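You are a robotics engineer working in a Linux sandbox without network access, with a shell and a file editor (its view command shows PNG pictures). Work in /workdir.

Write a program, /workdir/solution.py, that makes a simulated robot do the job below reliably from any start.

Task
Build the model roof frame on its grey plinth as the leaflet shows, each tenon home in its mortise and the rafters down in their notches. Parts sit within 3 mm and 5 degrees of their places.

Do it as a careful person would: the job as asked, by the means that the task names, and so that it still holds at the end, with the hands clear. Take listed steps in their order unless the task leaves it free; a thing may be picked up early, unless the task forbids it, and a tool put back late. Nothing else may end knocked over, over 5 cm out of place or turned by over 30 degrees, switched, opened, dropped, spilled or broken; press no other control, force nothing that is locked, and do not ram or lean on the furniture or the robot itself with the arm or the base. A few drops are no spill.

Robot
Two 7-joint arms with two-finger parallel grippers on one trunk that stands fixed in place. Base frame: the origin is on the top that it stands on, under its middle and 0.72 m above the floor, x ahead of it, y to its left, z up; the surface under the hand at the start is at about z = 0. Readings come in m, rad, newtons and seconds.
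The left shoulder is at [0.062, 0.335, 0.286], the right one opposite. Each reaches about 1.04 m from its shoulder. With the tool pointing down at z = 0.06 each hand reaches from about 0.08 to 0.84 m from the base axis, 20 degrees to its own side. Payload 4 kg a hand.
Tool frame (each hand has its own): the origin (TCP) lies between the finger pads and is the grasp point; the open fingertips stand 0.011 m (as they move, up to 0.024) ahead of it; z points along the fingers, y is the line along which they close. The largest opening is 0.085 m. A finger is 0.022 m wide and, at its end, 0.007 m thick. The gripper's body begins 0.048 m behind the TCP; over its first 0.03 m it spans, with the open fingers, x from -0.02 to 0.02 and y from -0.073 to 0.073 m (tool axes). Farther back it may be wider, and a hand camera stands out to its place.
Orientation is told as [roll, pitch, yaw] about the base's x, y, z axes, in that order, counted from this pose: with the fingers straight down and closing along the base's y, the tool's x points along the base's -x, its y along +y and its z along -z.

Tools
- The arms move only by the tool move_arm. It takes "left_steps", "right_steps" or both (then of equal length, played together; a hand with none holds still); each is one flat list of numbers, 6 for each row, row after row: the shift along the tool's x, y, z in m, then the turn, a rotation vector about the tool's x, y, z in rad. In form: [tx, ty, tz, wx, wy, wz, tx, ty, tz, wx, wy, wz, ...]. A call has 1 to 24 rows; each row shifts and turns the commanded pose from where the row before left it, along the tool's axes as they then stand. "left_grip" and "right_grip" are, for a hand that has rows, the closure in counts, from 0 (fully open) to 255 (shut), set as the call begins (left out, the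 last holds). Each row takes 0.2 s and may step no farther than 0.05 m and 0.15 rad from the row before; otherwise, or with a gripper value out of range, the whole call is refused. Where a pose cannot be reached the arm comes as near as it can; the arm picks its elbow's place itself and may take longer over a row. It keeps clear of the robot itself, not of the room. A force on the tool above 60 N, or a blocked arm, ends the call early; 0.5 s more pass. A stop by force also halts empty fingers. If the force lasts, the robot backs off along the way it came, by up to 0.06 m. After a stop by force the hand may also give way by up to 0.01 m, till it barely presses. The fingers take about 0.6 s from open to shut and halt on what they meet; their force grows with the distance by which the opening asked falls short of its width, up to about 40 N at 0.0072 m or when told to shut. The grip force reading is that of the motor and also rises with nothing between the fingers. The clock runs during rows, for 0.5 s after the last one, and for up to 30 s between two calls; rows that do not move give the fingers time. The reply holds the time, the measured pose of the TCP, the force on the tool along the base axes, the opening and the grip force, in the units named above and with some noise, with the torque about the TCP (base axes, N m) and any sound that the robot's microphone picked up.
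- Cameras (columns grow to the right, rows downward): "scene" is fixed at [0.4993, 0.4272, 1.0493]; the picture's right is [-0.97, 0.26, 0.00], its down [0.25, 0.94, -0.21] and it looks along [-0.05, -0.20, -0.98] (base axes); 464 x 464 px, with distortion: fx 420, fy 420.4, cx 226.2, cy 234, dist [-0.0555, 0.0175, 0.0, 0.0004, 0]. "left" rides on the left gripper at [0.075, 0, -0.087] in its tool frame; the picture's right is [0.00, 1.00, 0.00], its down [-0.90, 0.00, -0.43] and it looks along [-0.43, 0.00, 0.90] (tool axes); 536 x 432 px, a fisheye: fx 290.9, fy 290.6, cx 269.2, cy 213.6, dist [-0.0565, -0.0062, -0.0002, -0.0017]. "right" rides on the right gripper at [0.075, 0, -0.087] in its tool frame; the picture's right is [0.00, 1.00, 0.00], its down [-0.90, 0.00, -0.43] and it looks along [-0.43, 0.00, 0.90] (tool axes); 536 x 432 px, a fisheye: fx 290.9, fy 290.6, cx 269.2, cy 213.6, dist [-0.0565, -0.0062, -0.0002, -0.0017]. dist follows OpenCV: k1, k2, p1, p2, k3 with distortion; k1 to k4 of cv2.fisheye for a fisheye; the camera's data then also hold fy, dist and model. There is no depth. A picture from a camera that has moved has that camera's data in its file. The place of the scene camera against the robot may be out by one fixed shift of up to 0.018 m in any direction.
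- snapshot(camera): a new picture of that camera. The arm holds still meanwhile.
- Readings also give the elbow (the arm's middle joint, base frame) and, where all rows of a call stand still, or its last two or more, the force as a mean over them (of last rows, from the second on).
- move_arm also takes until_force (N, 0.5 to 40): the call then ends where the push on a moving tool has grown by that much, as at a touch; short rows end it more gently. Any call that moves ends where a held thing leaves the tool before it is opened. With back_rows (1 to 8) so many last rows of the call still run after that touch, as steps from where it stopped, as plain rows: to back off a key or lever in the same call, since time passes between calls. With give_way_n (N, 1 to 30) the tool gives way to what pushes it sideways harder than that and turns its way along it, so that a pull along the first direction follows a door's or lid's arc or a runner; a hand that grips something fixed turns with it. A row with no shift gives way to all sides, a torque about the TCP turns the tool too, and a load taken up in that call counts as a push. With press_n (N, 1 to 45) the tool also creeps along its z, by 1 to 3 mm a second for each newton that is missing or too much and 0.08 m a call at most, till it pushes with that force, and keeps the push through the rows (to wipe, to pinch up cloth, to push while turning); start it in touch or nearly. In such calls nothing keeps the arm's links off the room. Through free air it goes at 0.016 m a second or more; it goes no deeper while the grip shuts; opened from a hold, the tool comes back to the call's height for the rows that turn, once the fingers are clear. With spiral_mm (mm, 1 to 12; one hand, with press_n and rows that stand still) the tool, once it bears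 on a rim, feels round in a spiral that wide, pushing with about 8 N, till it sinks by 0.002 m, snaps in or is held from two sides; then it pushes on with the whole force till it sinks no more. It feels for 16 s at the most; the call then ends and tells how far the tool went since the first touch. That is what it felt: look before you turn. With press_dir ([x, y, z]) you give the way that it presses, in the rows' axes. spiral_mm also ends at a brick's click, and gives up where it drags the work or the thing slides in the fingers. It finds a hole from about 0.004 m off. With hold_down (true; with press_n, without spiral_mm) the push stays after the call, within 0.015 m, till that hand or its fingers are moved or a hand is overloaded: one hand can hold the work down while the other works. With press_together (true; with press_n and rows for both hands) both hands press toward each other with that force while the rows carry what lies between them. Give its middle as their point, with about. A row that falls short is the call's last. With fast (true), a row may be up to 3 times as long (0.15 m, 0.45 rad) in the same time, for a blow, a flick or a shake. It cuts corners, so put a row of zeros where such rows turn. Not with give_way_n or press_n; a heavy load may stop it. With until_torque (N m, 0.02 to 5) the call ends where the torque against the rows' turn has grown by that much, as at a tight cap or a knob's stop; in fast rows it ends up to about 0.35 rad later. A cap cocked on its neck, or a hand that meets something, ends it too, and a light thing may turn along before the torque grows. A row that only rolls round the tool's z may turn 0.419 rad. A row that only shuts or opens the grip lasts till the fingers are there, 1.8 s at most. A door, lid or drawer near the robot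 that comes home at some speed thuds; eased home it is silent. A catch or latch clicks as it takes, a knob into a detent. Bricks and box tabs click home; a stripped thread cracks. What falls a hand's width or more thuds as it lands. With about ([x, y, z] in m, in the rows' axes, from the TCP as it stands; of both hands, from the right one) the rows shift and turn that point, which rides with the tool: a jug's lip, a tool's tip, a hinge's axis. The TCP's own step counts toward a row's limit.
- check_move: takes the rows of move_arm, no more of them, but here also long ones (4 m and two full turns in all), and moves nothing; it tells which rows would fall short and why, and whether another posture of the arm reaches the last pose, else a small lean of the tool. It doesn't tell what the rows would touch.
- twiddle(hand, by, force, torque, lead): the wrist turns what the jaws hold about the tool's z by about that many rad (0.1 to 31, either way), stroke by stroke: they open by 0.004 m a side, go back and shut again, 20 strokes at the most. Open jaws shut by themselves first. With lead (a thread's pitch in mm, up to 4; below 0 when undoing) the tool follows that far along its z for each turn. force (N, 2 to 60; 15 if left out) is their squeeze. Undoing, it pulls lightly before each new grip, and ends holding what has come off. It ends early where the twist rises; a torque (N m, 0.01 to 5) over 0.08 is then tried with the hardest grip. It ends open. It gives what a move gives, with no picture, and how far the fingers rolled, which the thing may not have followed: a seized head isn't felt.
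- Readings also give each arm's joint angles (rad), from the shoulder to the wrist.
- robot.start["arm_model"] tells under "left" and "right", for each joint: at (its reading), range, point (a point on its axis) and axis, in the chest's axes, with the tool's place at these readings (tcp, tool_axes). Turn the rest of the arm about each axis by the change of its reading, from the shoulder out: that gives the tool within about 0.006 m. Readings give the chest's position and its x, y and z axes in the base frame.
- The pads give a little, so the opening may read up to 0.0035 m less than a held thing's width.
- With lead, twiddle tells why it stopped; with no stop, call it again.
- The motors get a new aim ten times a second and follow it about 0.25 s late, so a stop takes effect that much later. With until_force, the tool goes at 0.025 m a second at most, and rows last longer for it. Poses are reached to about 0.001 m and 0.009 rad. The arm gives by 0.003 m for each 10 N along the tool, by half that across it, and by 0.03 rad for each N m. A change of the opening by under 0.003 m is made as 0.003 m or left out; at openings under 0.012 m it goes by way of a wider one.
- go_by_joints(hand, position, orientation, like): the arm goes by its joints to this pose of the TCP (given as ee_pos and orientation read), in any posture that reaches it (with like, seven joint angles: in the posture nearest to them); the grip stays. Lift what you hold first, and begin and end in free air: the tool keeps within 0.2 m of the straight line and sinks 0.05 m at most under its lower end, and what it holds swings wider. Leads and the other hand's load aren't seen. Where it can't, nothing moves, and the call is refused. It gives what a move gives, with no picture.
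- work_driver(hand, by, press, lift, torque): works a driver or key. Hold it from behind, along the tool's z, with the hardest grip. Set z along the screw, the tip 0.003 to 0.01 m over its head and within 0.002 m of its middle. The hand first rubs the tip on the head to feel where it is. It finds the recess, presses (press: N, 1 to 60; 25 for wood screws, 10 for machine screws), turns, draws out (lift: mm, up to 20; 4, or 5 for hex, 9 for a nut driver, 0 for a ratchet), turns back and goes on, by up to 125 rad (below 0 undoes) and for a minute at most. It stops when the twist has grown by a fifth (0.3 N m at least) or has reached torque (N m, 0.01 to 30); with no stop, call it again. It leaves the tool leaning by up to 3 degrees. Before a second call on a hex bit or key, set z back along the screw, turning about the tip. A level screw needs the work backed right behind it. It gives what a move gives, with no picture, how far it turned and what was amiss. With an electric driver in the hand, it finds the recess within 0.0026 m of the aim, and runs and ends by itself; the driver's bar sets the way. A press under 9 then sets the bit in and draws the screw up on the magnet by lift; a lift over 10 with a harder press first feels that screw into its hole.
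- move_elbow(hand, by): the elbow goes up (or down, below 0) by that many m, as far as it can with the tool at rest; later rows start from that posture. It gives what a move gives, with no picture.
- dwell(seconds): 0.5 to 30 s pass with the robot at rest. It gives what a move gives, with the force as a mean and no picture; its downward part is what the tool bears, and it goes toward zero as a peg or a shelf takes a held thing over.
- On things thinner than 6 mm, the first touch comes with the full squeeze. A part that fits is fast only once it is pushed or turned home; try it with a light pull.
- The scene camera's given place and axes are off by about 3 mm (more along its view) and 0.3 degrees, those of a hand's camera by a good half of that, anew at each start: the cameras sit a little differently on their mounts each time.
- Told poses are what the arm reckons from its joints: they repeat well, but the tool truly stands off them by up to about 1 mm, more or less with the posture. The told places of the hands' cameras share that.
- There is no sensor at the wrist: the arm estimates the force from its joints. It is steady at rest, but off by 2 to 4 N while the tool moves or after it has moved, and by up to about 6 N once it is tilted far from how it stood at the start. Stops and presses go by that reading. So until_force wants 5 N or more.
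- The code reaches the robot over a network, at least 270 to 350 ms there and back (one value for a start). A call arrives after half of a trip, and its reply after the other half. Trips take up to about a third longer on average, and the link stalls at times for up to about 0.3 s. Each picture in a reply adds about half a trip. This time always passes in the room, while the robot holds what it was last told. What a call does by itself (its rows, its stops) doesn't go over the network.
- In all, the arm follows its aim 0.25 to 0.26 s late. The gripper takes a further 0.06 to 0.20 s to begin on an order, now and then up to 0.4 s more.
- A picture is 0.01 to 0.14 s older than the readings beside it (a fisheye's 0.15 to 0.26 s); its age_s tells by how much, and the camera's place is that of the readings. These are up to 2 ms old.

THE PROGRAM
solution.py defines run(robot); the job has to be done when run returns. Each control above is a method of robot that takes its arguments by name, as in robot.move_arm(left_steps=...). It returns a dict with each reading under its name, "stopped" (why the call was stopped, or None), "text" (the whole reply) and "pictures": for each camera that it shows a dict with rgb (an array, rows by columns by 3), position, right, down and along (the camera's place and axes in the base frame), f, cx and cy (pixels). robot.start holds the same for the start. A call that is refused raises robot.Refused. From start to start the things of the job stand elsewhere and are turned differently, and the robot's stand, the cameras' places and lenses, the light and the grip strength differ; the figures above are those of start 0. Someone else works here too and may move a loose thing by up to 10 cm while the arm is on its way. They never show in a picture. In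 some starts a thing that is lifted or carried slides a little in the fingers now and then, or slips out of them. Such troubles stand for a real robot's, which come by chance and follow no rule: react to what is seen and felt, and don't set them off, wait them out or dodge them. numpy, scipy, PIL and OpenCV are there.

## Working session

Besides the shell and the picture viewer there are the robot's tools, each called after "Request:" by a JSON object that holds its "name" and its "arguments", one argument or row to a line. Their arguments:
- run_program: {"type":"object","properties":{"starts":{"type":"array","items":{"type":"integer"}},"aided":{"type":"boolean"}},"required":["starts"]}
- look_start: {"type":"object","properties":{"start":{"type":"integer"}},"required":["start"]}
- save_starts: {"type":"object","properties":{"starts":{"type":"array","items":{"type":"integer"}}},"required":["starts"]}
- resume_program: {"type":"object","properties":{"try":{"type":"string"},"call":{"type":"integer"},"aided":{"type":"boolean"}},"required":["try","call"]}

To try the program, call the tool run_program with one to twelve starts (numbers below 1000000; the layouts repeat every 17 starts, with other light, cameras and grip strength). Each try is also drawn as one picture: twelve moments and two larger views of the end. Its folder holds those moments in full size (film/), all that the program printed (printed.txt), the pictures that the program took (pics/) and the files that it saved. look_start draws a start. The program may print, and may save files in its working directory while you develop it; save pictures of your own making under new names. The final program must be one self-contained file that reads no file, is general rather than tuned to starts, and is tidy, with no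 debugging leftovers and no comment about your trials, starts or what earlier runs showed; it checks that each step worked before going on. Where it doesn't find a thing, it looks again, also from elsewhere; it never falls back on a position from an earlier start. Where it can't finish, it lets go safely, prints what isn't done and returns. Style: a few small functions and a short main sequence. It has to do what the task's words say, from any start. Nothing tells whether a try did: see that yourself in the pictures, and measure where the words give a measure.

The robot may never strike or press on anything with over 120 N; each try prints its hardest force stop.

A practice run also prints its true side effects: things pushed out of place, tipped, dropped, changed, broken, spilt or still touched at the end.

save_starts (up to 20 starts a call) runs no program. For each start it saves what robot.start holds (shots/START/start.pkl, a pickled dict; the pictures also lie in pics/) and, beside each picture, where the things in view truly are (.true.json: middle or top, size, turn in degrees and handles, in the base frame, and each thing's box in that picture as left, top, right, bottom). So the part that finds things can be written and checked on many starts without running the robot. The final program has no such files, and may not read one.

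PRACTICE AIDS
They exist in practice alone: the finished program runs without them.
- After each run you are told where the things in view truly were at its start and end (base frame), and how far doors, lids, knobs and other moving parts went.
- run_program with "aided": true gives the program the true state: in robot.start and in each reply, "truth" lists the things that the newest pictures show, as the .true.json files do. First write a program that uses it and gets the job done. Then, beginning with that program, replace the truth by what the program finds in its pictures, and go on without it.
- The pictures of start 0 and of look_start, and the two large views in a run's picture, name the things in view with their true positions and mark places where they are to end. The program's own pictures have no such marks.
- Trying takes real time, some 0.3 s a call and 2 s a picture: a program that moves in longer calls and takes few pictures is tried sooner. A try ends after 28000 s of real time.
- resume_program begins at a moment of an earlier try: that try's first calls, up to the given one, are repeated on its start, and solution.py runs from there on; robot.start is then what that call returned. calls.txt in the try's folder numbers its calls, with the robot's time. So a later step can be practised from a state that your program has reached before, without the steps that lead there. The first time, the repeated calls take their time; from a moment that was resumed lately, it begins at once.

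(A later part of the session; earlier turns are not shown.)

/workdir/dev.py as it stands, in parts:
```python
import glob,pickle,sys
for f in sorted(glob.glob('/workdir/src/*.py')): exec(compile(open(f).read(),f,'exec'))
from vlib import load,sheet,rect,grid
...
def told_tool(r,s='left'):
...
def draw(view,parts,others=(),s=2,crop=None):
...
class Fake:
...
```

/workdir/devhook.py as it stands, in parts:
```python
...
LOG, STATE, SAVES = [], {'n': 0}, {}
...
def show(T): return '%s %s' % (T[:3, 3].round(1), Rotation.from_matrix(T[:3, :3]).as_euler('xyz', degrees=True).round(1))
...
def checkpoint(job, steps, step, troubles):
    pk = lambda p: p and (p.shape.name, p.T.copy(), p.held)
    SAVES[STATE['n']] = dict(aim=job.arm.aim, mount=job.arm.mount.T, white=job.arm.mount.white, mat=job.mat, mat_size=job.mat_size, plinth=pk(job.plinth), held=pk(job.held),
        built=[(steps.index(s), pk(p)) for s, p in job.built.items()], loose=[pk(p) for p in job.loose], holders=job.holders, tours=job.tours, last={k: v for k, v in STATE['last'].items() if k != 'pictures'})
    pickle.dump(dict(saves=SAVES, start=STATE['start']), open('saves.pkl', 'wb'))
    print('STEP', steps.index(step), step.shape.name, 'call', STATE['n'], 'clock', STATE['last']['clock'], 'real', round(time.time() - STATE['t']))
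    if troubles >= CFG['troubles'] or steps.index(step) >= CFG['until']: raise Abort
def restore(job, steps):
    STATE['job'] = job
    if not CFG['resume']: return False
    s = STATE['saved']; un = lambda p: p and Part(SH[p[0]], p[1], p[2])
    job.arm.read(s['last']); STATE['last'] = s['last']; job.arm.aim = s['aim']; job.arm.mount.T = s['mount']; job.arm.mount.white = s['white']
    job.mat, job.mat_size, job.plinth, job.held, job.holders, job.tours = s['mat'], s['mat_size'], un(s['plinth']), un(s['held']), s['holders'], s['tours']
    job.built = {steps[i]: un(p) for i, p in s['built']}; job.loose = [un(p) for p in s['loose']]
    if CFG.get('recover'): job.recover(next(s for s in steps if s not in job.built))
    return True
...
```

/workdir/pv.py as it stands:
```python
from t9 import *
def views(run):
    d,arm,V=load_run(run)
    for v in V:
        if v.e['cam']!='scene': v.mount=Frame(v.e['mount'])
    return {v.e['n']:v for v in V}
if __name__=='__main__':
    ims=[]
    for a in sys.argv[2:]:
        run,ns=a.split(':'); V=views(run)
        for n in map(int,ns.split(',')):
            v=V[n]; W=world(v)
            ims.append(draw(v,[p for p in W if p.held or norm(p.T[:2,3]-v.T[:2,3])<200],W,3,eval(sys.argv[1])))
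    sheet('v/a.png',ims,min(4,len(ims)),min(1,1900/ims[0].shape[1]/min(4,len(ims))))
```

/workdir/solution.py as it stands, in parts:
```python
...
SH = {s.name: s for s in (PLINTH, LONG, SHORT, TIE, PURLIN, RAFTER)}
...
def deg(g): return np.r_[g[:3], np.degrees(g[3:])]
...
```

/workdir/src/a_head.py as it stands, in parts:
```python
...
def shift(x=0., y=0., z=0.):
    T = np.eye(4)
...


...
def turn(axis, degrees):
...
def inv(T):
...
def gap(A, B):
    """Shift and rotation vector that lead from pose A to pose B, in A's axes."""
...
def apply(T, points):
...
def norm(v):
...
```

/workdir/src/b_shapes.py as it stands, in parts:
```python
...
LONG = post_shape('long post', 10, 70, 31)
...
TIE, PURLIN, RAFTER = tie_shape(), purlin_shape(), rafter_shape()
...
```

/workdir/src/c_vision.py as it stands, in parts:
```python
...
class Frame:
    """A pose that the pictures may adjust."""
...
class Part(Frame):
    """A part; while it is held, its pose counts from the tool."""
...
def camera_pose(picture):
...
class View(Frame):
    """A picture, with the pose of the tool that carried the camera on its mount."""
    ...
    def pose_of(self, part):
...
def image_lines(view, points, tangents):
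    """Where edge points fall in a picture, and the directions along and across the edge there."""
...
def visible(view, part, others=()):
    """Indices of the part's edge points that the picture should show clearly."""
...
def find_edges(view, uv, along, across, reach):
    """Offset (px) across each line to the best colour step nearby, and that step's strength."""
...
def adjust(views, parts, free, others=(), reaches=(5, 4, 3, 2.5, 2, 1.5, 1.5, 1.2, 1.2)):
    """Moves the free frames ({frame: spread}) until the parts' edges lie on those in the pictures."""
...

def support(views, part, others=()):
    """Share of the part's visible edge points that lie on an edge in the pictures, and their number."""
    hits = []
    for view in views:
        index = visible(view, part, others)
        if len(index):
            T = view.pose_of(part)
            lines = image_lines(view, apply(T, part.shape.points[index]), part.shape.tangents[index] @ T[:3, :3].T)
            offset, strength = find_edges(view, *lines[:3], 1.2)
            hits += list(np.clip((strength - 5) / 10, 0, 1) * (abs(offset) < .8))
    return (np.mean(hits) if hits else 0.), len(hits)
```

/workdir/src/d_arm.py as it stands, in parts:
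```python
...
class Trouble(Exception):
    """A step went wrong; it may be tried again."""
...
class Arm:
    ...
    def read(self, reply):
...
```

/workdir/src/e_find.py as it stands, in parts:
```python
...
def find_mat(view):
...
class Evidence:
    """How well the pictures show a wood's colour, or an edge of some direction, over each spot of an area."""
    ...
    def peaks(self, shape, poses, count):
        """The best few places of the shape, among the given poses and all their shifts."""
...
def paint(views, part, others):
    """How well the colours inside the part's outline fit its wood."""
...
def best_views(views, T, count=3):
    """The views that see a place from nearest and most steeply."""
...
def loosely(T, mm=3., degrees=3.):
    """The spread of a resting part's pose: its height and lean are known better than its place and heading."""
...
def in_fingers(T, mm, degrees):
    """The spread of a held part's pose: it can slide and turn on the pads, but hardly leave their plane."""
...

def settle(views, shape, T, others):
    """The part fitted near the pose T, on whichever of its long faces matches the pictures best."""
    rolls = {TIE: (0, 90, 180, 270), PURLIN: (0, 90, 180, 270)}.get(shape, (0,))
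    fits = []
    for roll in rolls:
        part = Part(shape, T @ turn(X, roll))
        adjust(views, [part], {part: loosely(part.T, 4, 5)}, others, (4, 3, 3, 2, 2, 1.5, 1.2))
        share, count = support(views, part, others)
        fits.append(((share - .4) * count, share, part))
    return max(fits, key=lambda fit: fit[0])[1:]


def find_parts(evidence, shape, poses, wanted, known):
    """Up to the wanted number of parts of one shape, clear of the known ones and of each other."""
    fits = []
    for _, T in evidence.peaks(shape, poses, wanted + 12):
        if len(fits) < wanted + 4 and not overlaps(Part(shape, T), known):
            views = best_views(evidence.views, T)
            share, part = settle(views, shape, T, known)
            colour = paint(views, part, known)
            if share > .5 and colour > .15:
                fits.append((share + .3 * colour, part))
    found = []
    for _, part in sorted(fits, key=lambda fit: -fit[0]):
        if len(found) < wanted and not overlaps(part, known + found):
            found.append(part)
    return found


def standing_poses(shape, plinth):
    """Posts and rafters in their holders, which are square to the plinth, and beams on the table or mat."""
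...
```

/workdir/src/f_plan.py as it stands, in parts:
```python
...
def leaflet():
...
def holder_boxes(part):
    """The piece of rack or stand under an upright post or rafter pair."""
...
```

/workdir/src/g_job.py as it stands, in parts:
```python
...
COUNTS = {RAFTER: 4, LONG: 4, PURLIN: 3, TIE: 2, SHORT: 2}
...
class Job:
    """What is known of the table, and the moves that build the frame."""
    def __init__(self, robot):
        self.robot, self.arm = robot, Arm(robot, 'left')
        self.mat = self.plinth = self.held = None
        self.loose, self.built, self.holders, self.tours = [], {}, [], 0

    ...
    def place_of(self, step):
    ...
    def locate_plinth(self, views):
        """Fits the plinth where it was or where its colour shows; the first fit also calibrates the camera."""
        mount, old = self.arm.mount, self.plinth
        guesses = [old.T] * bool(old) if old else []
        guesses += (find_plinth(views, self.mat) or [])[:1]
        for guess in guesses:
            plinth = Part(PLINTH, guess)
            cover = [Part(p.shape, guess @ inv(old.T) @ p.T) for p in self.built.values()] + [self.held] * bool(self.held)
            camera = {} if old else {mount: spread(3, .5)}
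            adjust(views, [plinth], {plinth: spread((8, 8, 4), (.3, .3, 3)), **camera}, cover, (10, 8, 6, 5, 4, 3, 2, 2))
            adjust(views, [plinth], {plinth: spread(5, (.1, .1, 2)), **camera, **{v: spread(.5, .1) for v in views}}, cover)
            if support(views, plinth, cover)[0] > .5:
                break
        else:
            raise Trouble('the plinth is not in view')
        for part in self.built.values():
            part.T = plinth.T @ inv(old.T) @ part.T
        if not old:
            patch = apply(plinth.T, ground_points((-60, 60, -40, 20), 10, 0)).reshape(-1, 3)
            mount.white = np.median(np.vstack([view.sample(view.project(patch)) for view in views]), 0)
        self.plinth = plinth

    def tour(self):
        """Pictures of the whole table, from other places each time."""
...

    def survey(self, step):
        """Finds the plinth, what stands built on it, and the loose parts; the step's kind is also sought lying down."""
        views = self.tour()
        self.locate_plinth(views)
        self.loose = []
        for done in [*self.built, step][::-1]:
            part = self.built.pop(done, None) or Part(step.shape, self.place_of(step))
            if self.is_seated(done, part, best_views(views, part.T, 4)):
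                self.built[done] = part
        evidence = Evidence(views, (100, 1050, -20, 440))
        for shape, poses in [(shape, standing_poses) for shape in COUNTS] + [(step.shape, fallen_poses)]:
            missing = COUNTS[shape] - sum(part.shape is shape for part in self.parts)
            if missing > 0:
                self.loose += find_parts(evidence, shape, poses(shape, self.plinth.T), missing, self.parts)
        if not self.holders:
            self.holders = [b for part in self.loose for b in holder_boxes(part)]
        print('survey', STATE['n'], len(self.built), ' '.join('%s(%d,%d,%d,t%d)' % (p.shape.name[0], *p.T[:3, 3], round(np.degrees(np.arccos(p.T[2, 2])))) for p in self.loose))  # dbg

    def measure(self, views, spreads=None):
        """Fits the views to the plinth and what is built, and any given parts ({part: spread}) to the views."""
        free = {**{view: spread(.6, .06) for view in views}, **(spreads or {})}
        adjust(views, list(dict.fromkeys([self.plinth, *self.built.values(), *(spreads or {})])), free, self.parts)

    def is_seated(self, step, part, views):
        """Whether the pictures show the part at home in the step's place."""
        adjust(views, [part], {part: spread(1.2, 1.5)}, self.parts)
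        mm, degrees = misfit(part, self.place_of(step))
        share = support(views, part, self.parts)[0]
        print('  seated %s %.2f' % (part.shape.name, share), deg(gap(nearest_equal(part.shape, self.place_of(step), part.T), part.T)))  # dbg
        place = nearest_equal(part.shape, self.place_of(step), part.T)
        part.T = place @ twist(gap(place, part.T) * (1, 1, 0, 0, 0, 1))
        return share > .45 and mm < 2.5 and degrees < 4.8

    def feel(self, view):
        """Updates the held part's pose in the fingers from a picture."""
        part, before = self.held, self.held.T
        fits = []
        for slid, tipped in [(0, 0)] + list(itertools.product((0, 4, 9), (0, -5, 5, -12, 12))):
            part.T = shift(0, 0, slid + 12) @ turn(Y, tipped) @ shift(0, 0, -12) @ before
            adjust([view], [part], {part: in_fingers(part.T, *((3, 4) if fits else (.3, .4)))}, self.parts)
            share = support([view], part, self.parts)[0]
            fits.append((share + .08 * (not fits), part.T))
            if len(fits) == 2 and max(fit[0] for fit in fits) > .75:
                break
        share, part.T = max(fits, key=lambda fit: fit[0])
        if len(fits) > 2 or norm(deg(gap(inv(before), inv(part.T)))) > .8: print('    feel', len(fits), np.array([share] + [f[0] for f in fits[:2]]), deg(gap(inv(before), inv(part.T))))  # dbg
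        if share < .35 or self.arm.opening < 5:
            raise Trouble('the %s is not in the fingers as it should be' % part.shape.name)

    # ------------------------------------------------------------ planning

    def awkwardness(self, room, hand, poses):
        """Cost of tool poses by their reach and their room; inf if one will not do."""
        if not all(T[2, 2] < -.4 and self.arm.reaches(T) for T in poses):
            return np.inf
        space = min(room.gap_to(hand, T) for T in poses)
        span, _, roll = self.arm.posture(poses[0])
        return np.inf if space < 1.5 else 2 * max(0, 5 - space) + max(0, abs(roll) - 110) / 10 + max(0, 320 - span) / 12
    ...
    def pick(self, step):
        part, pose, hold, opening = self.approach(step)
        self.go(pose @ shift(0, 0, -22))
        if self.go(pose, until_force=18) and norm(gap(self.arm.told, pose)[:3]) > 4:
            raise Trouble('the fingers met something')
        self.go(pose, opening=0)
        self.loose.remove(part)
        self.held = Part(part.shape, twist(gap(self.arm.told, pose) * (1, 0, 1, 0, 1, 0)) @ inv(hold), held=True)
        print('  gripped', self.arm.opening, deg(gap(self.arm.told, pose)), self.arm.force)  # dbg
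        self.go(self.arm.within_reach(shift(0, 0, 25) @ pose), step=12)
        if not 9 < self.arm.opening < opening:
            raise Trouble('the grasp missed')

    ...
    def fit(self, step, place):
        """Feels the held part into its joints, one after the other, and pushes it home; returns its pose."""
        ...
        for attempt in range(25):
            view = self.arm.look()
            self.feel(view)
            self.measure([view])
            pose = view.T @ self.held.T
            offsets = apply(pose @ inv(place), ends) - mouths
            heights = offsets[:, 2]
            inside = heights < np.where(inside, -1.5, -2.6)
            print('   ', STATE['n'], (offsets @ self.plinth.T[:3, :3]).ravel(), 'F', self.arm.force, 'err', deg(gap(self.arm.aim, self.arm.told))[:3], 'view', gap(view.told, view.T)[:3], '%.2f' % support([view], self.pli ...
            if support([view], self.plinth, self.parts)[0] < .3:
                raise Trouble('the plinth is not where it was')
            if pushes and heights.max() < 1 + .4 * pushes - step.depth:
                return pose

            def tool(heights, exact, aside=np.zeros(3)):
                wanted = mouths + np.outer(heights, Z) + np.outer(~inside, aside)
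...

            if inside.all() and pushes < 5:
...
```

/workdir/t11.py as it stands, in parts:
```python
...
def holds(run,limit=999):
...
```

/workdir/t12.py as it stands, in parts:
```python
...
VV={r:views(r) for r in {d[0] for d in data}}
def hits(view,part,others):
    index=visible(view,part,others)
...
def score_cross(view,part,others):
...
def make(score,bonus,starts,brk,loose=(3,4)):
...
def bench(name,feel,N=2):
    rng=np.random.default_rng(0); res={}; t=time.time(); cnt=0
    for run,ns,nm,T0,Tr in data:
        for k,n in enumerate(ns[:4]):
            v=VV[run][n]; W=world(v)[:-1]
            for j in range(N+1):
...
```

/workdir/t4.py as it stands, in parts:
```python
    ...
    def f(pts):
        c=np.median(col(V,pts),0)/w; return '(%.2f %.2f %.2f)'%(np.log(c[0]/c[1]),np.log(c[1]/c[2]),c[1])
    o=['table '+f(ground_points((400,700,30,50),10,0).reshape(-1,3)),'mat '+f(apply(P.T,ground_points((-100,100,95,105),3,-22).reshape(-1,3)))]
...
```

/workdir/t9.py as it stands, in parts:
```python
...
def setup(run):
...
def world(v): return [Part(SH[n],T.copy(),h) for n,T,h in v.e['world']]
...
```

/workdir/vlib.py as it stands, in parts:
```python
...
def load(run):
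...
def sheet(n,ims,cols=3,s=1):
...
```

```bash
cd /workdir && cat v/o0; cat > t13.py <<'E'
from t11 import *
data=[d for d in pickle.load(open('v/holds.pkl','rb')) if not d[0].startswith('010') and d[1][0]!=229]
out=[]
for run in sorted({d[0] for d in data}):
    d=pickle.load(open(f'runs/{run}/log.pkl','rb')); E={e['n']:e for e in d['log']}
    for r,ns,nm,T0,Tr in data:
        if r==run:
            for k,n in enumerate(ns[:4]): out.append((run,k,nm,Tr,{a:E[n][a] for a in ('n','pic','world','mount','read')}))
pickle.dump(out,open('v/bench.pkl','wb'))
E
python t13.py && python - <<'E'
s=open('/workdir/t12.py').read()
a=s.index('data=[d'); b=s.index('def hits')
s=s[:a]+'''data=pickle.load(open('v/bench.pkl','rb'))
def mkview(e):
    v=View(e['pic'],told_tool(e['read']),Frame(e['mount']),e['read']['left_width']*1000); v.e=e; return v
'''+s[b:]
s=s.replace('''    for run,ns,nm,T0,Tr in data:
        for k,n in enumerate(ns[:4]):
            v=VV[run][n]; W''','''    for run,k,nm,Tr,e in data:
        if 1:
            v=mkview(e); W''')
open('/workdir/t12.py','w').write(s)
E
export OMP_NUM_THREADS=1; python t12.py 0 > v/o0 & python t12.py 1 > v/o1; wait; cat v/o0 v/o1
```

```text
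old 0.10s
    ('beam', False, False) 16 med 0.14  >1.5: 0  >3: 0
    ('beam', False, True) 32 med 0.16  >1.5: 4  >3: 3
    ('beam', True, False) 6 med 0.44  >1.5: 0  >3: 0
    ('beam', True, True) 12 med 0.48  >1.5: 4  >3: 3
    ('post', False, False) 42 med 0.23  >1.5: 0  >3: 0
    ('post', False, True) 84 med 1.62  >1.5: 44  >3: 26
    ('post', True, False) 14 med 0.17  >1.5: 0  >3: 0
    ('post', True, True) 28 med 0.63  >1.5: 7  >3: 5
plain full 0.24s
    ('beam', False, False) 16 med 0.14  >1.5: 0  >3: 0
    ('beam', False, True) 32 med 0.15  >1.5: 0  >3: 0
    ('beam', True, False) 6 med 0.44  >1.5: 1  >3: 1
    ('beam', True, True) 12 med 0.43  >1.5: 3  >3: 3
    ('post', False, False) 42 med 0.24  >1.5: 2  >3: 2
    ('post', False, True) 84 med 0.63  >1.5: 22  >3: 10
    ('post', True, False) 14 med 0.25  >1.5: 0  >3: 0
    ('post', True, True) 28 med 0.36  >1.5: 4  >3: 2
cross brk 0.13s
    ('beam', False, False) 16 med 0.14  >1.5: 0  >3: 0
    ('beam', False, True) 32 med 0.14  >1.5: 2  >3: 2
    ('beam', True, False) 6 med 0.44  >1.5: 0  >3: 0
    ('beam', True, True) 12 med 0.48  >1.5: 4  >3: 3
    ('post', False, False) 42 med 0.23  >1.5: 0  >3: 0
    ('post', False, True) 84 med 0.90  >1.5: 28  >3: 11
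    ('post', True, False) 14 med 0.17  >1.5: 0  >3: 0
    ('post', True, True) 28 med 0.48  >1.5: 5  >3: 2
cross full 0.23s
    ('beam', False, False) 16 med 0.14  >1.5: 0  >3: 0
    ('beam', False, True) 32 med 0.15  >1.5: 0  >3: 0
    ('beam', True, False) 6 med 0.44  >1.5: 0  >3: 0
    ('beam', True, True) 12 med 0.43  >1.5: 3  >3: 2
    ('post', False, False) 42 med 0.25  >1.5: 2  >3: 2
    ('post', False, True) 84 med 0.57  >1.5: 22  >3: 10
    ('post', True, False) 14 med 0.21  >1.5: 0  >3: 0
    ('post', True, True) 28 med 0.36  >1.5: 4  >3: 2
```

```bash
cd /workdir && cat > t14.py <<'E'
from t12 import *
feel=make(score_cross,.08,S,2)
rng=np.random.default_rng(0); ims=[]
for run,k,nm,Tr,e in data:
    if 'post' not in nm or k not in (1,2): continue
    v=mkview(e); W=world(v)[:-1]
    pr=inv(shift(rng.uniform(-2,2),0,rng.uniform(0,7)+12)@turn(Y,rng.uniform(-8,8))@shift(0,0,-12))@Tr
    part=Part(SH[nm],pr,True); s=feel(v,part,W+[part])
    p=np.array([part.shape.low,part.shape.high])*(0,0,1); err=norm(apply(part.T,p)-apply(Tr,p)).max()
    ref=Part(SH[nm],Tr,True)
    if err>1.5:
        print(run,e['n'],nm,'%.1f %.2f ref %.2f'%(err,s,score_cross(v,ref,W)),deg(gap(inv(Tr),inv(part.T))),show(inv(Tr)@turn(Y,180)))
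        ims+=[draw(v,[q],W,4,(220,110,320,300)) for q in (ref,part)]
sheet('v/a.png',ims[:16],8,.6)
E
python t14.py
```

```text
008_start0 25 long post 1.6 0.94 ref 0.79 [ 0.75  0.06  1.08  0.07 -0.84 -0.09] [ 0.32  1.52 29.77] [-0.29  0.14 90.13]
008_start0 48 long post 1.6 0.91 ref 0.82 [ 0.43 -0.01  1.37 -0.   -0.7   0.02] [ 0.6   1.02 30.24] [ 0.66 -0.1  89.84]
008_start0 50 long post 1.6 0.91 ref 0.83 [ 0.48 -0.01  1.33  0.02 -0.71  0.07] [ 0.6   1.02 30.24] [ 0.66 -0.1  89.84]
009_start0 40 long post 3.9 0.92 ref 0.72 [-0.71 -0.07  0.78 -0.05  3.23  0.06] [ 8.74  0.02 29.62] [  -0.68  -24.52 -179.88]
009_start0 42 long post 3.7 0.83 ref 0.80 [-1.25 -0.08  1.58 -0.09  3.49  0.08] [ 8.74  0.02 29.62] [  -0.68  -24.52 -179.88]
009_start0 98 long post 3.6 0.82 ref 0.84 [ 0.88  0.01  2.38  0.06 -1.61 -0.05] [ 7.76  0.15 28.44] [  -0.47  -30.08 -179.81]
009_start4 74 long post 1.8 0.83 ref 0.87 [-0.84 -0.04  1.02 -0.02  0.87 -0.01] [10.28  0.38 27.26] [  0.28 -31.19 179.98]
```

View /workdir/v/a.png

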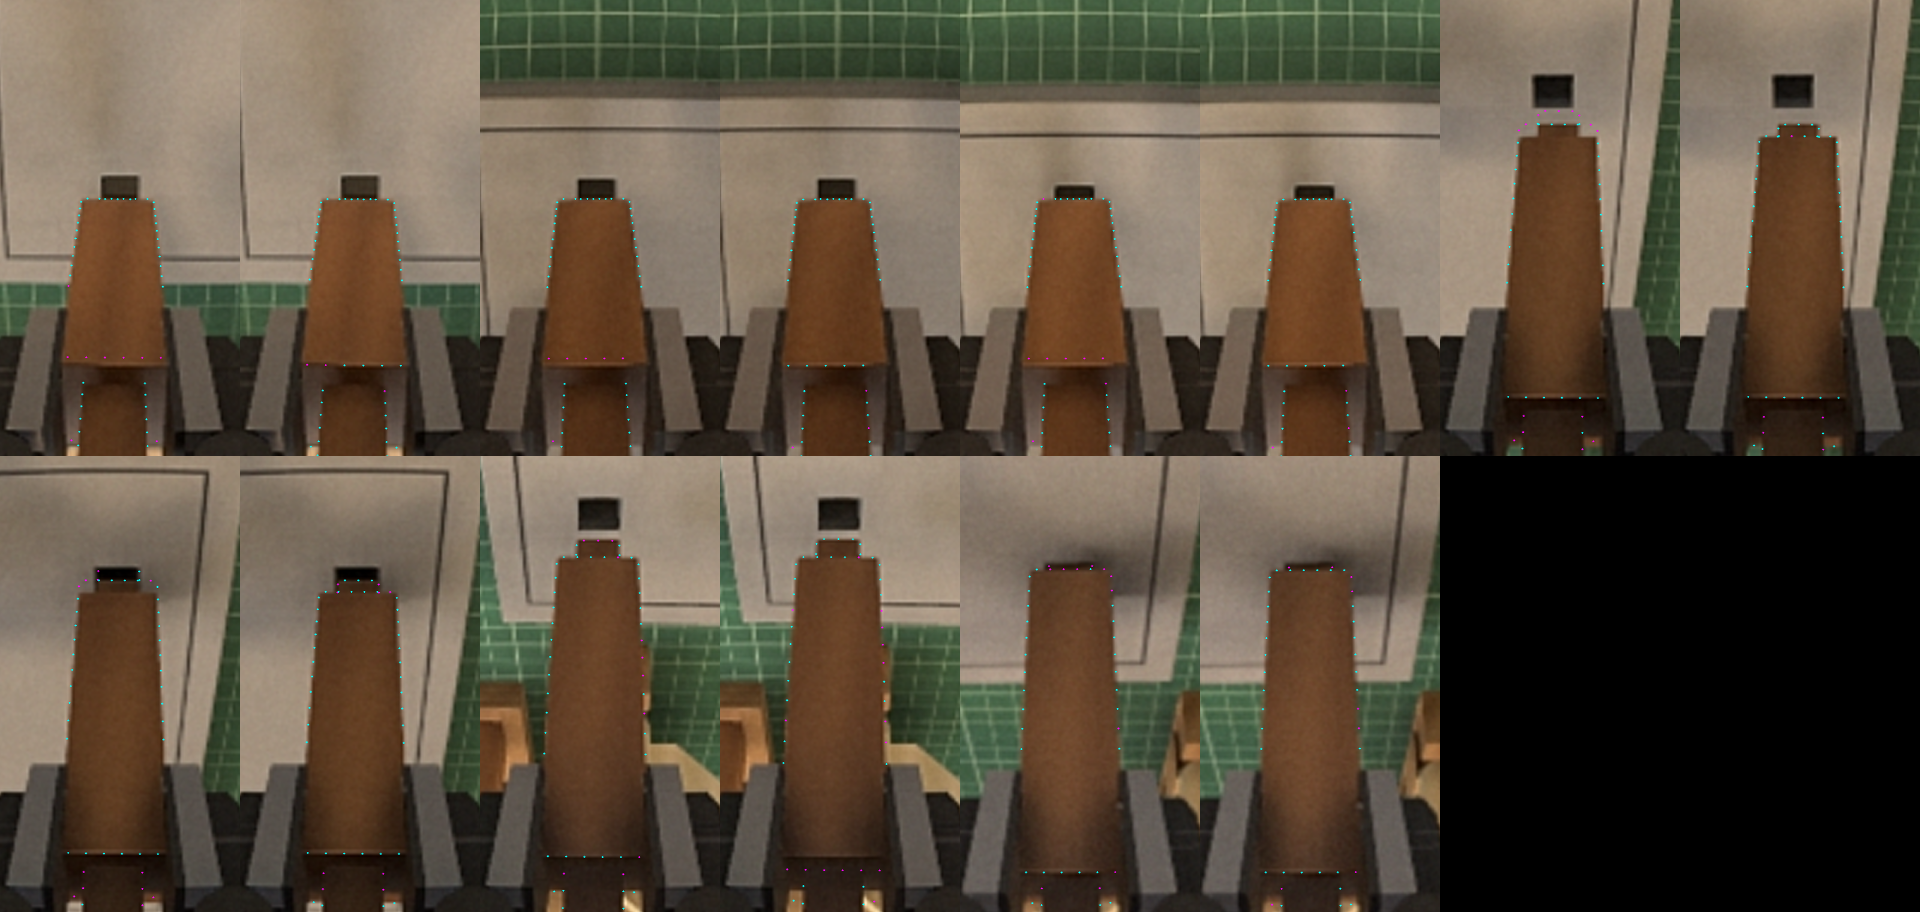

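```bash
cd /workdir && cat t6.py t8.py; python - <<'E'
from t9 import *
d,job,V=setup('009_start0')
vs=V[1:7]; job.locate_plinth(vs)
ev=Evidence(vs,(100,1050,-20,440))
for s,T in ev.peaks(LONG,standing_poses(LONG,job.plinth.T),16):
    bv=best_views(vs,T); sh,p=settle(bv,LONG,T,[job.plinth])
    print('%.3f'%s,T[:2,3],p.T[:3,3],'%.2f %.2f'%(sh,paint(bv,p,[])),[vs.index(v) for v in bv],[('%.2f'%support([v],p)[0],support([v],p)[1]) for v in vs])
ims=[v.rgb[...,::-1].astype(np.uint8) for v in vs]
sheet('v/a.png',ims,3,1.2)
E
```

```text
from t3 import *
for run in sys.argv[1:]:
    arm,V,P,mat=calib(run); tr=truth(int(run.split('start')[1]))
    t=time.time(); E=Evidence(V,(100,1050,-20,440)); known=[P]; out=[]
    for shape,n in [(RAFTER,4),(LONG,4),(SHORT,2),(PURLIN,3),(TIE,2)]:
        f=find_parts(E,shape,standing_poses(shape,P.T),n,known); known+=f
        if len(f)<n:
            g=find_parts(E,shape,fallen_poses(shape,P.T),n-len(f),known); known+=g; f+=g; out.append('FALLEN')
        for p in f:
            x=min([x for x in tr if all(w in x['name'] for w in shape.name.split())],key=lambda x:norm(np.array(x['centre'])*1000-p.T[:3,3]))
            tilt=np.degrees(np.arccos(p.T[2,2]))
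            out.append('%s%.2f d%.1f t%d/%d'%(shape.name[0],p.q,norm(np.array(x['centre'])*1000-p.T[:3,3]),round(tilt),x['tilt']))
    print(run,'%.0fs'%(time.time()-t),len(known),' | '.join(out))
from t3 import *
import dev; dev.STATE={"n":0}
for run in sys.argv[1:]:
    d,arm,V=load_run(run); job=Job(Fake(d['start'])); 
    for v in V[1:]: v.mount=job.arm.mount
    m=find_mat(V[0]); job.mat,job.mat_size=m[0],np.array(m[1:])
    job.tour=lambda:V[1:7]
    t=time.time(); job.survey(leaflet()[0]); print(run,time.time()-t)
    for step in leaflet():
        t=time.time()
        try: 
            part,(cost,reach,hold,width,slack)=job.choose(step)
        except Trouble as e: print(e); continue
        t1=time.time()-t
        c,ch=job.destination(step,hold,width,job.room(part),job.rests(part) if step.shape in (TIE,PURLIN) else [])
        print(step.shape.name[:5],'%.1fs'%t1,part.T[:2,3].round(),'cost %.0f'%cost,show(reach@turn(Y,180)),slack,np.array(job.arm.posture(part.T@reach)).round(),'->%.0f'%c,ch[1][:3,3].round(),np.array(job.arm.posture(ch[1]@hold)).round())
        job.loose.remove(part); job.built[step]=Part(step.shape,job.place_of(step))
0.540 [244. 290.] [243.55 290.18  67.29] 0.79 0.71 [0, 5, 4] [('0.89', 77), ('0.57', 52), ('0.00', 0), ('0.69', 28), ('0.76', 75), ('0.70', 70)]
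0.522 [196. 290.] [195.55 290.39  67.79] 0.78 0.64 [0, 5, 4] [('0.84', 84), ('0.29', 20), ('0.00', 0), ('0.28', 8), ('0.81', 107), ('0.62', 56)]
0.519 [292. 338.] [292.5  337.72  68.82] 0.80 0.83 [5, 0, 4] [('0.82', 70), ('0.84', 21), ('0.00', 0), ('0.81', 29), ('0.00', 0), ('0.79', 96)]
0.483 [298. 288.] [298.75 287.22  65.73] 0.37 0.81 [0, 5, 4] [('0.25', 36), ('0.44', 93), ('0.00', 0), ('0.65', 53), ('0.23', 46), ('0.47', 110)]
0.476 [254. 288.] [254.47 288.26  68.21] 0.43 0.68 [0, 5, 4] [('0.42', 97), ('0.23', 30), ('0.00', 0), ('0.52', 34), ('0.54', 73), ('0.30', 56)]
0.439 [234. 292.] [235.69 291.28  67.05] 0.41 0.63 [0, 5, 4] [('0.42', 76), ('0.24', 36), ('0.00', 0), ('0.49', 27), ('0.40', 83), ('0.42', 75)]
0.438 [206. 288.] [207.4  287.22  67.95] 0.37 0.63 [0, 5, 4] [('0.48', 86), ('0.52', 26), ('0.00', 0), ('0.29', 14), ('0.34', 111), ('0.31', 86)]
0.412 [186. 292.] [188.89 292.44  67.44] 0.39 0.61 [0, 5, 4] [('0.18', 58), ('0.29', 19), ('0.00', 0), ('0.39', 5), ('0.53', 95), ('0.37', 93)]
0.388 [224. 290.] [226.03 289.16  68.19] 0.42 0.59 [0, 5, 4] [('0.37', 71), ('0.46', 45), ('0.00', 0), ('0.45', 22), ('0.50', 100), ('0.39', 114)]
0.384 [296. 328.] [296.72 328.47  66.82] 0.31 0.79 [0, 5, 4] [('0.33', 84), ('0.33', 28), ('0.00', 0), ('0.49', 38), ('0.00', 0), ('0.29', 112)]
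0.375 [286. 290.] [286.35 290.99  66.33] 0.47 0.69 [0, 5, 4] [('0.55', 78), ('0.38', 49), ('0.00', 0), ('0.77', 49), ('0.55', 70), ('0.32', 77)]
0.351 [256. 332.] [255.73 331.49  67.19] 0.36 0.59 [0, 5, 4] [('0.28', 119), ('0.07', 17), ('0.00', 0), ('0.45', 39), ('0.00', 13), ('0.51', 97)]
0.331 [174. 292.] [173.92 291.82  67.17] 0.30 0.59 [0, 5, 4] [('0.37', 83), ('0.11', 3), ('0.00', 0), ('0.00', 0), ('0.31', 108), ('0.19', 59)]
0.328 [264. 290.] [263.64 290.12  66.59] 0.31 0.64 [0, 5, 4] [('0.23', 77), ('0.12', 66), ('0.00', 0), ('0.25', 38), ('0.34', 56), ('0.36', 117)]
0.324 [236. 282.] [236.04 281.66  66.62] 0.26 0.71 [0, 5, 4] [('0.21', 94), ('0.31', 39), ('0.00', 0), ('0.47', 25), ('0.30', 107), ('0.25', 70)]
0.312 [246. 334.] [247.86 333.31  66.88] 0.29 0.53 [0, 5, 4] [('0.33', 119), ('0.26', 22), ('0.00', 0), ('0.32', 38), ('0.41', 13), ('0.22', 96)]
```

View /workdir/v/a.png

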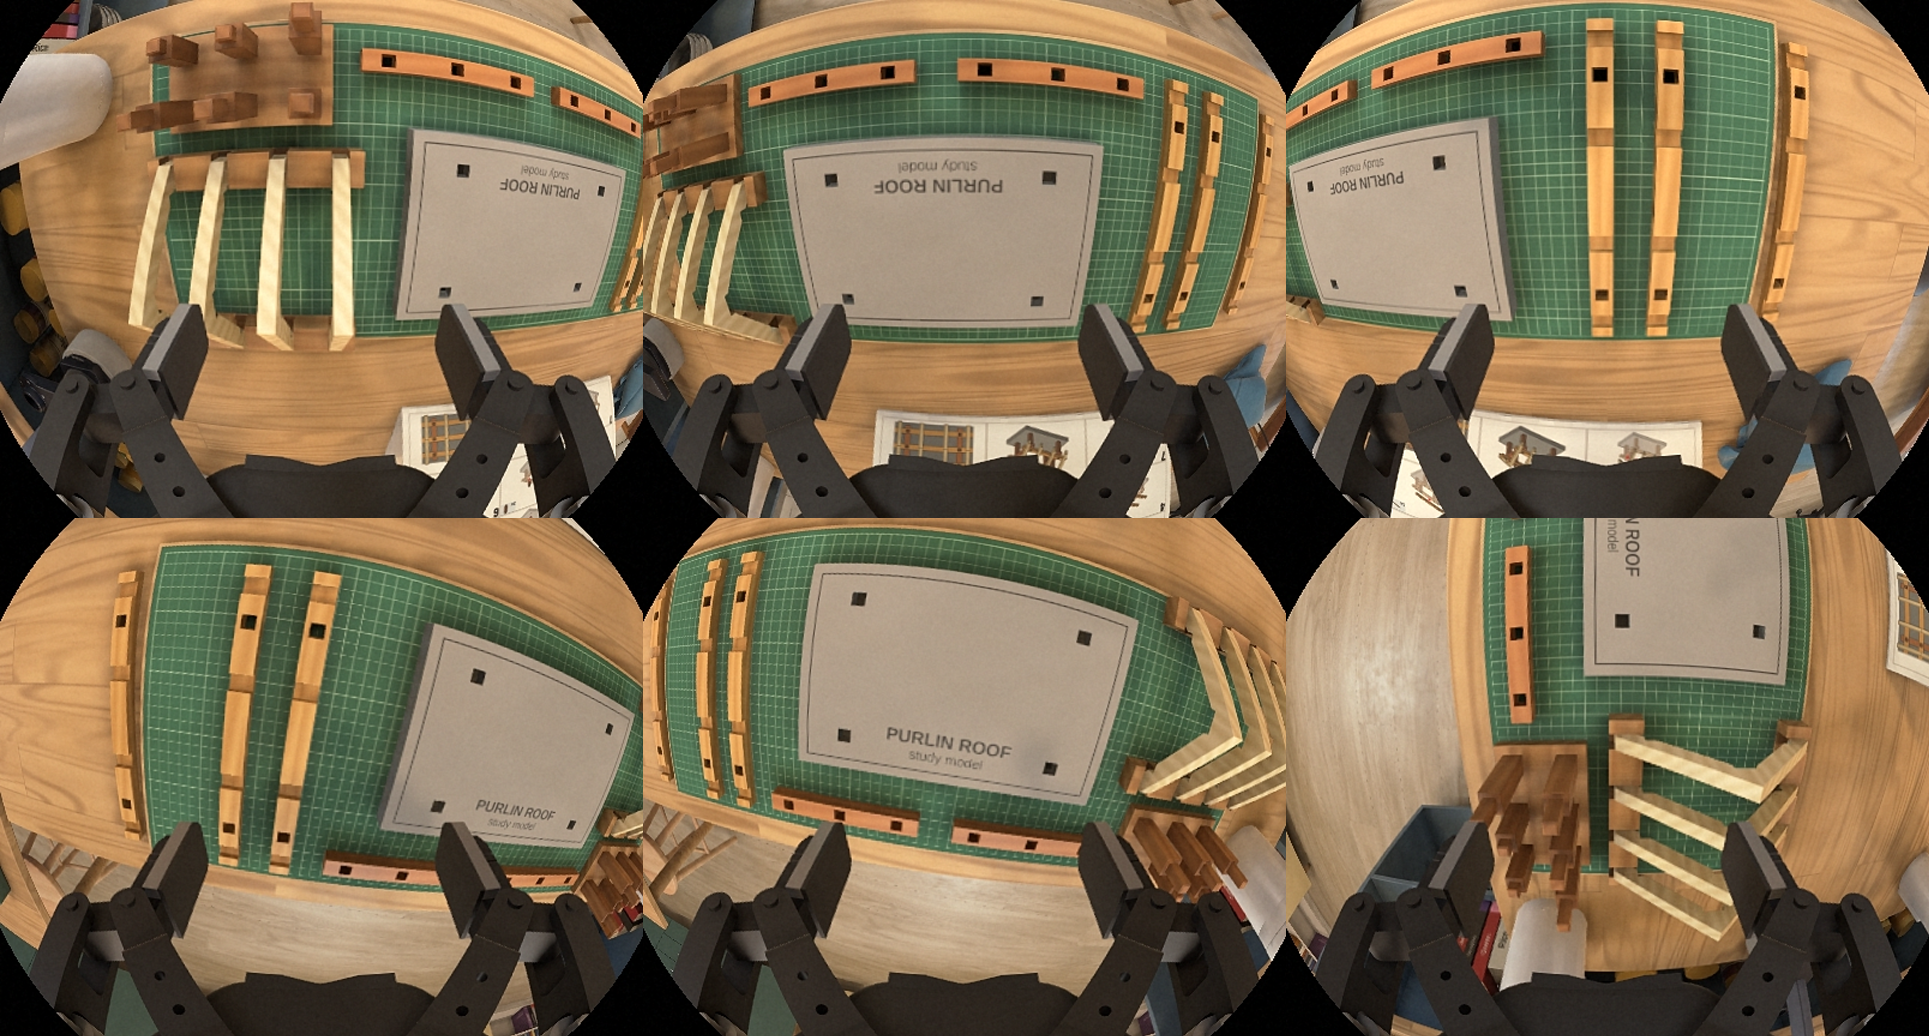

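```bash
cd /workdir && cat > ed.py <<'E'
def sub(f,a,b):
    f='/workdir/src/'+[x for x in __import__('os').listdir('/workdir/src') if x.startswith(f) and x.endswith('.py')][0]
    s=open(f).read(); assert s.count(a)==1,(f,s.count(a),a); open(f,'w').write(s.replace(a,b))
def cut(f,a,b,new):
    """replace from a up to (not including) b"""
    f='/workdir/src/'+[x for x in __import__('os').listdir('/workdir/src') if x.startswith(f) and x.endswith('.py')][0]
    s=open(f).read(); assert s.count(a)==1,(f,s.count(a),a); i=s.index(a); j=s.index(b,i+1) if b else len(s); open(f,'w').write(s[:i]+new+s[j:])
E
python - <<'E'
from ed import *
cut('c','def support(',None,'''def hits(view, part, others):
    """The part's visible edge points, and how well each lies on an edge in the picture."""
    index, T = visible(view, part, others), view.pose_of(part)
    if len(index) == 0:
        return index, np.zeros(0)
    lines = image_lines(view, apply(T, part.shape.points[index]), part.shape.tangents[index] @ T[:3, :3].T)
    offset, strength = find_edges(view, *lines[:3], 1.2)
    return index, np.clip((strength - 5) / 10, 0, 1) * (abs(offset) < .8)


def support(views, parts, others=()):
    """Share of the parts' visible edge points that lie on an edge in the pictures, and their number."""
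    values = np.concatenate([hits(view, part, others)[1] for view in views for part in parts])
    return values.sum() / max(len(values), 1), len(values)


def held_support(view, part, others):
    """The same share for a held part, with the few edges that show a slide counting for half."""
    index, values = hits(view, part, others)
    crosswise = abs(part.shape.tangents[index] @ part.T[1, :3]) > .9
    return sum(values[kind].sum() / (kind.sum() + 1) for kind in (crosswise, ~crosswise)) / 2


''')
cut('e','def settle(','def find_parts','''def settle(views, shape, T, others):
    """The part fitted near the pose T; a beam lies on whichever of its long faces matches the pictures best."""
    if shape in (TIE, PURLIN):
        starts = [T @ turn(X, roll) for roll in (0, 90, 180, 270)]
    else:
        starts = [shift(x, y) @ T for x, y in ((0, 0), (5, 0), (-5, 0), (0, 5), (0, -5))]
    fits = []
    for start in starts:
        part = Part(shape, start)
        adjust(views, [part], {part: loosely(part.T, 4, 5)}, others, (4, 3, 3, 2, 2, 1.5, 1.2))
        share, count = support(views, [part], others)
        fits.append(((share - .4) * count, share, part))
    return max(fits, key=lambda fit: fit[0])[1:]


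''')
sub('e','def find_parts(evidence, shape, poses, wanted, known):','def find_parts(evidence, shape, poses, wanted, known, least=.55):')
sub('e','if share > .5 and colour > .15:','if share > least and colour > .15:')
sub('g','support(views, plinth, cover)','support(views, [plinth], cover)')
sub('g','share = support(views, part, self.parts)[0]','share = support(views, [part], self.parts)[0]')
sub('g','share = support([view], part, self.parts)\n','share = support([view], [part], self.parts)\n')
cut('g','    def survey(self, step):','    def measure(','''    def missing(self, shape):
        return COUNTS[shape] - sum(part.shape is shape for part in self.parts)

    def survey(self, step):
        """Finds the plinth, what stands built on it, and the loose parts, looking twice if any is missing."""
        self.loose = []
        for again in (False, True):
            views = self.tour()
            self.locate_plinth(views)
            self.review(views, step)
            evidence = Evidence(views, (100, 1050, -20, 440))
            for poses, least in ((standing_poses, .55), (fallen_poses, .62)):
                for shape in filter(self.missing, COUNTS):
                    if poses is standing_poses or again or shape is step.shape and self.tours > 1:
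                        self.loose += find_parts(evidence, shape, poses(shape, self.plinth.T), self.missing(shape), self.parts, least)
            print('survey', STATE['n'], len(self.built), ' '.join('%s(%d,%d,%d,t%d)' % (p.shape.name[0], *p.T[:3, 3], round(np.degrees(np.arccos(p.T[2, 2])))) for p in self.loose))  # dbg
            if not any(map(self.missing, COUNTS)):
                break
        self.holders = self.holders or [b for part in self.loose for b in holder_boxes(part)]

    def review(self, views, step):
        """Strikes the topmost parts that are no longer home off the built ones, and adds the step's if it is."""
        for done in dict.fromkeys([step, *reversed(self.built)]):
            if not any(done in other.carriers for other in self.built):
                part = self.built.pop(done, None) or Part(done.shape, self.place_of(done))
                if self.missing(done.shape) and self.is_seated(done, part, best_views(views, part.T, 4)):
                    self.built[done] = part

''')
cut('g','    def feel(self, view):','    # ------------------------------------------------------------ planning','''    def feel(self, view):
        """Updates the held part's pose in the fingers from a picture."""
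        part, before = self.held, self.held.T
        starts = [(before, .08, .3, .4), (self.first_hold, .04, .3, .4), (before, 0, 3, 4)]
        for slid, tipped in itertools.product((0, 3, 6, 10), (0, -4, 4, -10, 10)):
            starts.append((shift(0, 0, slid + 12) @ turn(Y, tipped) @ shift(0, 0, -12) @ self.first_hold, 0, 3, 4))
        fits = []
        for part.T, favour, mm, degrees in starts:
            adjust([view], [part], {part: in_fingers(part.T, mm, degrees)}, self.parts)
            fits.append((held_support(view, part, self.parts) + favour, part.T))
        share, part.T = max(fits, key=lambda fit: fit[0])
        if share < .7 or norm(deg(gap(inv(before), inv(part.T)))) > .8: print('    feel', STATE['n'], np.array([share] + [f[0] for f in fits[:3]]), deg(gap(inv(before), inv(part.T))))  # dbg
        if share < .35 or self.arm.opening < 5:
            raise Trouble('the %s is not in the fingers as it should be' % part.shape.name)

''')
sub('g','''@ inv(hold), held=True)
''','''@ inv(hold), held=True)
        self.first_hold = self.held.T
''')
sub('g','self.mat = self.plinth = self.held = None','self.mat = self.plinth = self.held = self.first_hold = None')
sub('g',''', '%.2f' % support([view], self.plinth, self.parts)[0])  # dbg
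            if support([view], self.plinth, self.parts)[0] < .3:
                raise Trouble('the plinth is not where it was')
''',''', '%.2f' % support([view], [self.plinth, *self.built.values()], self.parts)[0])  # dbg
            if support([view], [self.plinth, *self.built.values()], self.parts)[0] < .35:
                raise Trouble('the frame is not where it was')
''')
E
python - <<'E'
s=open('/workdir/devhook.py').read()
s=s.replace("holders=job.holders,","holders=job.holders, first_hold=job.first_hold,").replace("    job.built = {steps","    job.first_hold = s.get('first_hold'); job.built = {steps")
open('/workdir/devhook.py','w').write(s)
E
cat > t8.py <<'E'
from t9 import *
import dev; dev.STATE={"n":0}
for run in sys.argv[1:]:
    d=pickle.load(open(f'runs/{run}/log.pkl','rb')); d['log']=d['log'][:7]; pickle.dump(d,open('/tmp/log%s.pkl'%run,'wb'))
    job=Job(Fake(d['start'])); arm=job.arm; V=[]
    for e in d['log']:
        if e['cam']=='scene': V.append(View(e['pic'],np.eye(4),Frame(camera_pose(e['pic']))))
        else: V.append(View(e['pic'],told_tool(e['read']),arm.mount,e['read']['left_width']*1000))
    m=find_mat(V[0]); job.mat,job.mat_size=m[0],np.array(m[1:])
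    job.tour=lambda:V[1:7]
    t=time.time(); job.survey(leaflet()[0]); print(run,len(job.loose),time.time()-t, np.array([support(best_views(V[1:7],p.T),[p],job.parts)[0] for p in job.loose]))
E
export OMP_NUM_THREADS=1; python t8.py 009_start0 009_start4 008_start2 006_start1 006_start3 > v/o0 & python t8.py 007_start11 007_start12 007_start13 007_start16 > v/o1; wait; cat v/o0 v/o1 | grep -v seated | cut -c1-330
```

```text
survey 0 0 r(313,160,67,t0) r(267,160,67,t0) r(175,161,67,t0) r(221,160,67,t0) l(292,337,68,t0) l(243,290,67,t1) l(195,290,67,t1) l(291,289,68,t0) n(702,211,18,t0) n(750,210,18,t0) n(860,213,9,t0) t(405,325,17,t1) t(587,323,18,t0) s(244,338,48,t0) s(196,338,48,t1)
009_start0 15 13.547239303588867 [0.89 0.83 0.81 0.83 0.8  0.83 0.89 0.71 0.98 0.9  0.91 0.93 0.88 0.79 0.8 ]
survey 0 0 r(303,156,68,t0) r(257,158,68,t0) r(210,160,67,t0) r(165,162,68,t0) l(289,334,68,t0) l(286,286,67,t1) l(190,291,68,t0) l(238,288,68,t0) n(703,239,18,t1) n(741,187,19,t0) n(887,149,10,t0) t(588,327,18,t0) t(421,371,10,t90) s(241,336,48,t1) s(193,339,48,t0)
009_start4 15 13.360161542892456 [0.88 0.86 0.81 0.78 0.79 0.74 0.83 0.76 0.95 0.92 0.86 0.9  0.77 0.76 0.78]
survey 0 0 r(333,169,67,t0) r(286,171,67,t0) r(240,172,67,t1) r(194,173,66,t0) l(314,299,66,t0) l(218,302,67,t0) l(265,301,67,t1) l(315,347,67,t0) n(703,159,17,t0) n(770,210,17,t0) n(818,208,17,t0) t(610,326,17,t1) t(428,332,17,t0) s(267,349,49,t0) s(219,350,48,t0)
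008_start2 15 13.802613019943237 [0.8  0.8  0.79 0.75 0.68 0.76 0.68 0.56 0.96 0.85 0.87 0.96 0.98 0.66 0.69]
survey 0 0 r(379,177,67,t0) r(333,178,67,t0) r(286,179,67,t1) r(240,179,67,t0) l(310,307,68,t0) l(359,355,67,t1) l(261,308,67,t1) l(358,307,68,t1) n(768,225,18,t0) n(816,225,17,t0) n(864,224,17,t0) t(472,341,17,t1) t(932,204,9,t90) s(311,356,48,t0) s(263,356,49,t1)
006_start1 15 12.496374368667603 [0.88 0.81 0.81 0.83 0.87 0.78 0.87 0.77 0.98 0.92 0.93 0.97 0.94 0.72 0.78]
survey 0 0 r(325,160,67,t0) r(186,160,66,t0) r(232,160,66,t0) r(278,160,66,t0) l(254,289,67,t0) l(303,337,67,t1) l(206,290,67,t1) l(302,289,67,t1) n(713,211,17,t0) n(795,149,17,t0) n(898,243,13,t4) t(416,324,17,t1) t(598,323,17,t0) s(255,337,48,t0) s(207,338,48,t0)
006_start3 15 13.319252967834473 [0.87 0.86 0.85 0.79 0.84 0.82 0.84 0.72 0.98 0.94 0.87 0.98 0.88 0.8  0.7 ]
survey 0 0 r(326,151,67,t0) r(280,151,66,t0) r(234,152,66,t0) r(188,152,67,t0) l(256,281,67,t1) l(208,281,66,t1) l(304,329,66,t1) l(304,280,66,t0) n(714,201,17,t0) n(818,258,18,t0) n(762,201,17,t0) t(682,284,17,t0) t(418,316,17,t1) s(257,329,48,t1) s(209,329,48,t1)
007_start11 15 12.950462341308594 [0.87 0.81 0.8  0.8  0.81 0.86 0.78 0.66 0.95 0.91 0.88 0.97 0.93 0.73 0.74]
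survey 0 0 r(296,150,67,t0) r(250,150,67,t0) r(205,150,67,t0) r(159,150,67,t0) l(225,279,66,t0) l(273,279,67,t1) l(273,327,67,t1) l(176,279,67,t1) n(684,205,16,t0) n(780,205,16,t0) n(903,194,7,t0) t(372,379,9,t90) t(586,373,9,t90) s(224,327,48,t0) s(177,328,49,t1)
007_start12 15 13.461048126220703 [0.84 0.79 0.77 0.77 0.83 0.76 0.69 0.82 0.97 0.91 0.89 0.75 0.73 0.77 0.58]
survey 0 0 r(312,168,66,t0) r(266,169,65,t0) r(219,171,65,t1) r(174,172,66,t1) l(293,298,66,t0) l(245,299,66,t1) l(295,346,67,t1) l(197,301,66,t0) n(798,207,15,t0) n(746,161,16,t1) t(606,297,15,t0) t(407,331,16,t1) s(199,349,48,t1) s(247,347,47,t1)
survey 0 0 r(312,168,66,t0) r(266,169,65,t0) r(219,171,65,t1) r(174,172,66,t1) l(293,298,66,t0) l(245,299,66,t1) l(295,346,67,t1) l(197,301,66,t0) n(798,207,15,t0) n(746,161,16,t1) t(606,297,15,t0) t(407,331,16,t1) s(199,349,48,t1) s(247,347,47,t1) n(868,250,7,t89)
007_start13 15 17.093872547149658 [0.84 0.79 0.72 0.75 0.71 0.8  0.67 0.78 0.93 0.91 0.99 0.91 0.78 0.71 0.88]
survey 0 0 r(386,147,66,t0) r(340,149,65,t0) r(293,152,65,t1) r(247,155,65,t1) l(370,277,65,t0) l(322,279,66,t0) l(274,283,65,t1) l(373,325,65,t1) n(776,177,17,t2) n(824,174,16,t1) n(922,139,16,t5) t(668,296,16,t0) t(507,326,15,t0) s(278,330,47,t1) s(326,327,48,t0)
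007_start16 15 14.626829147338867 [0.84 0.77 0.75 0.77 0.78 0.8  0.81 0.61 0.96 0.85 0.67 0.99 0.81 0.73 0.66]
```

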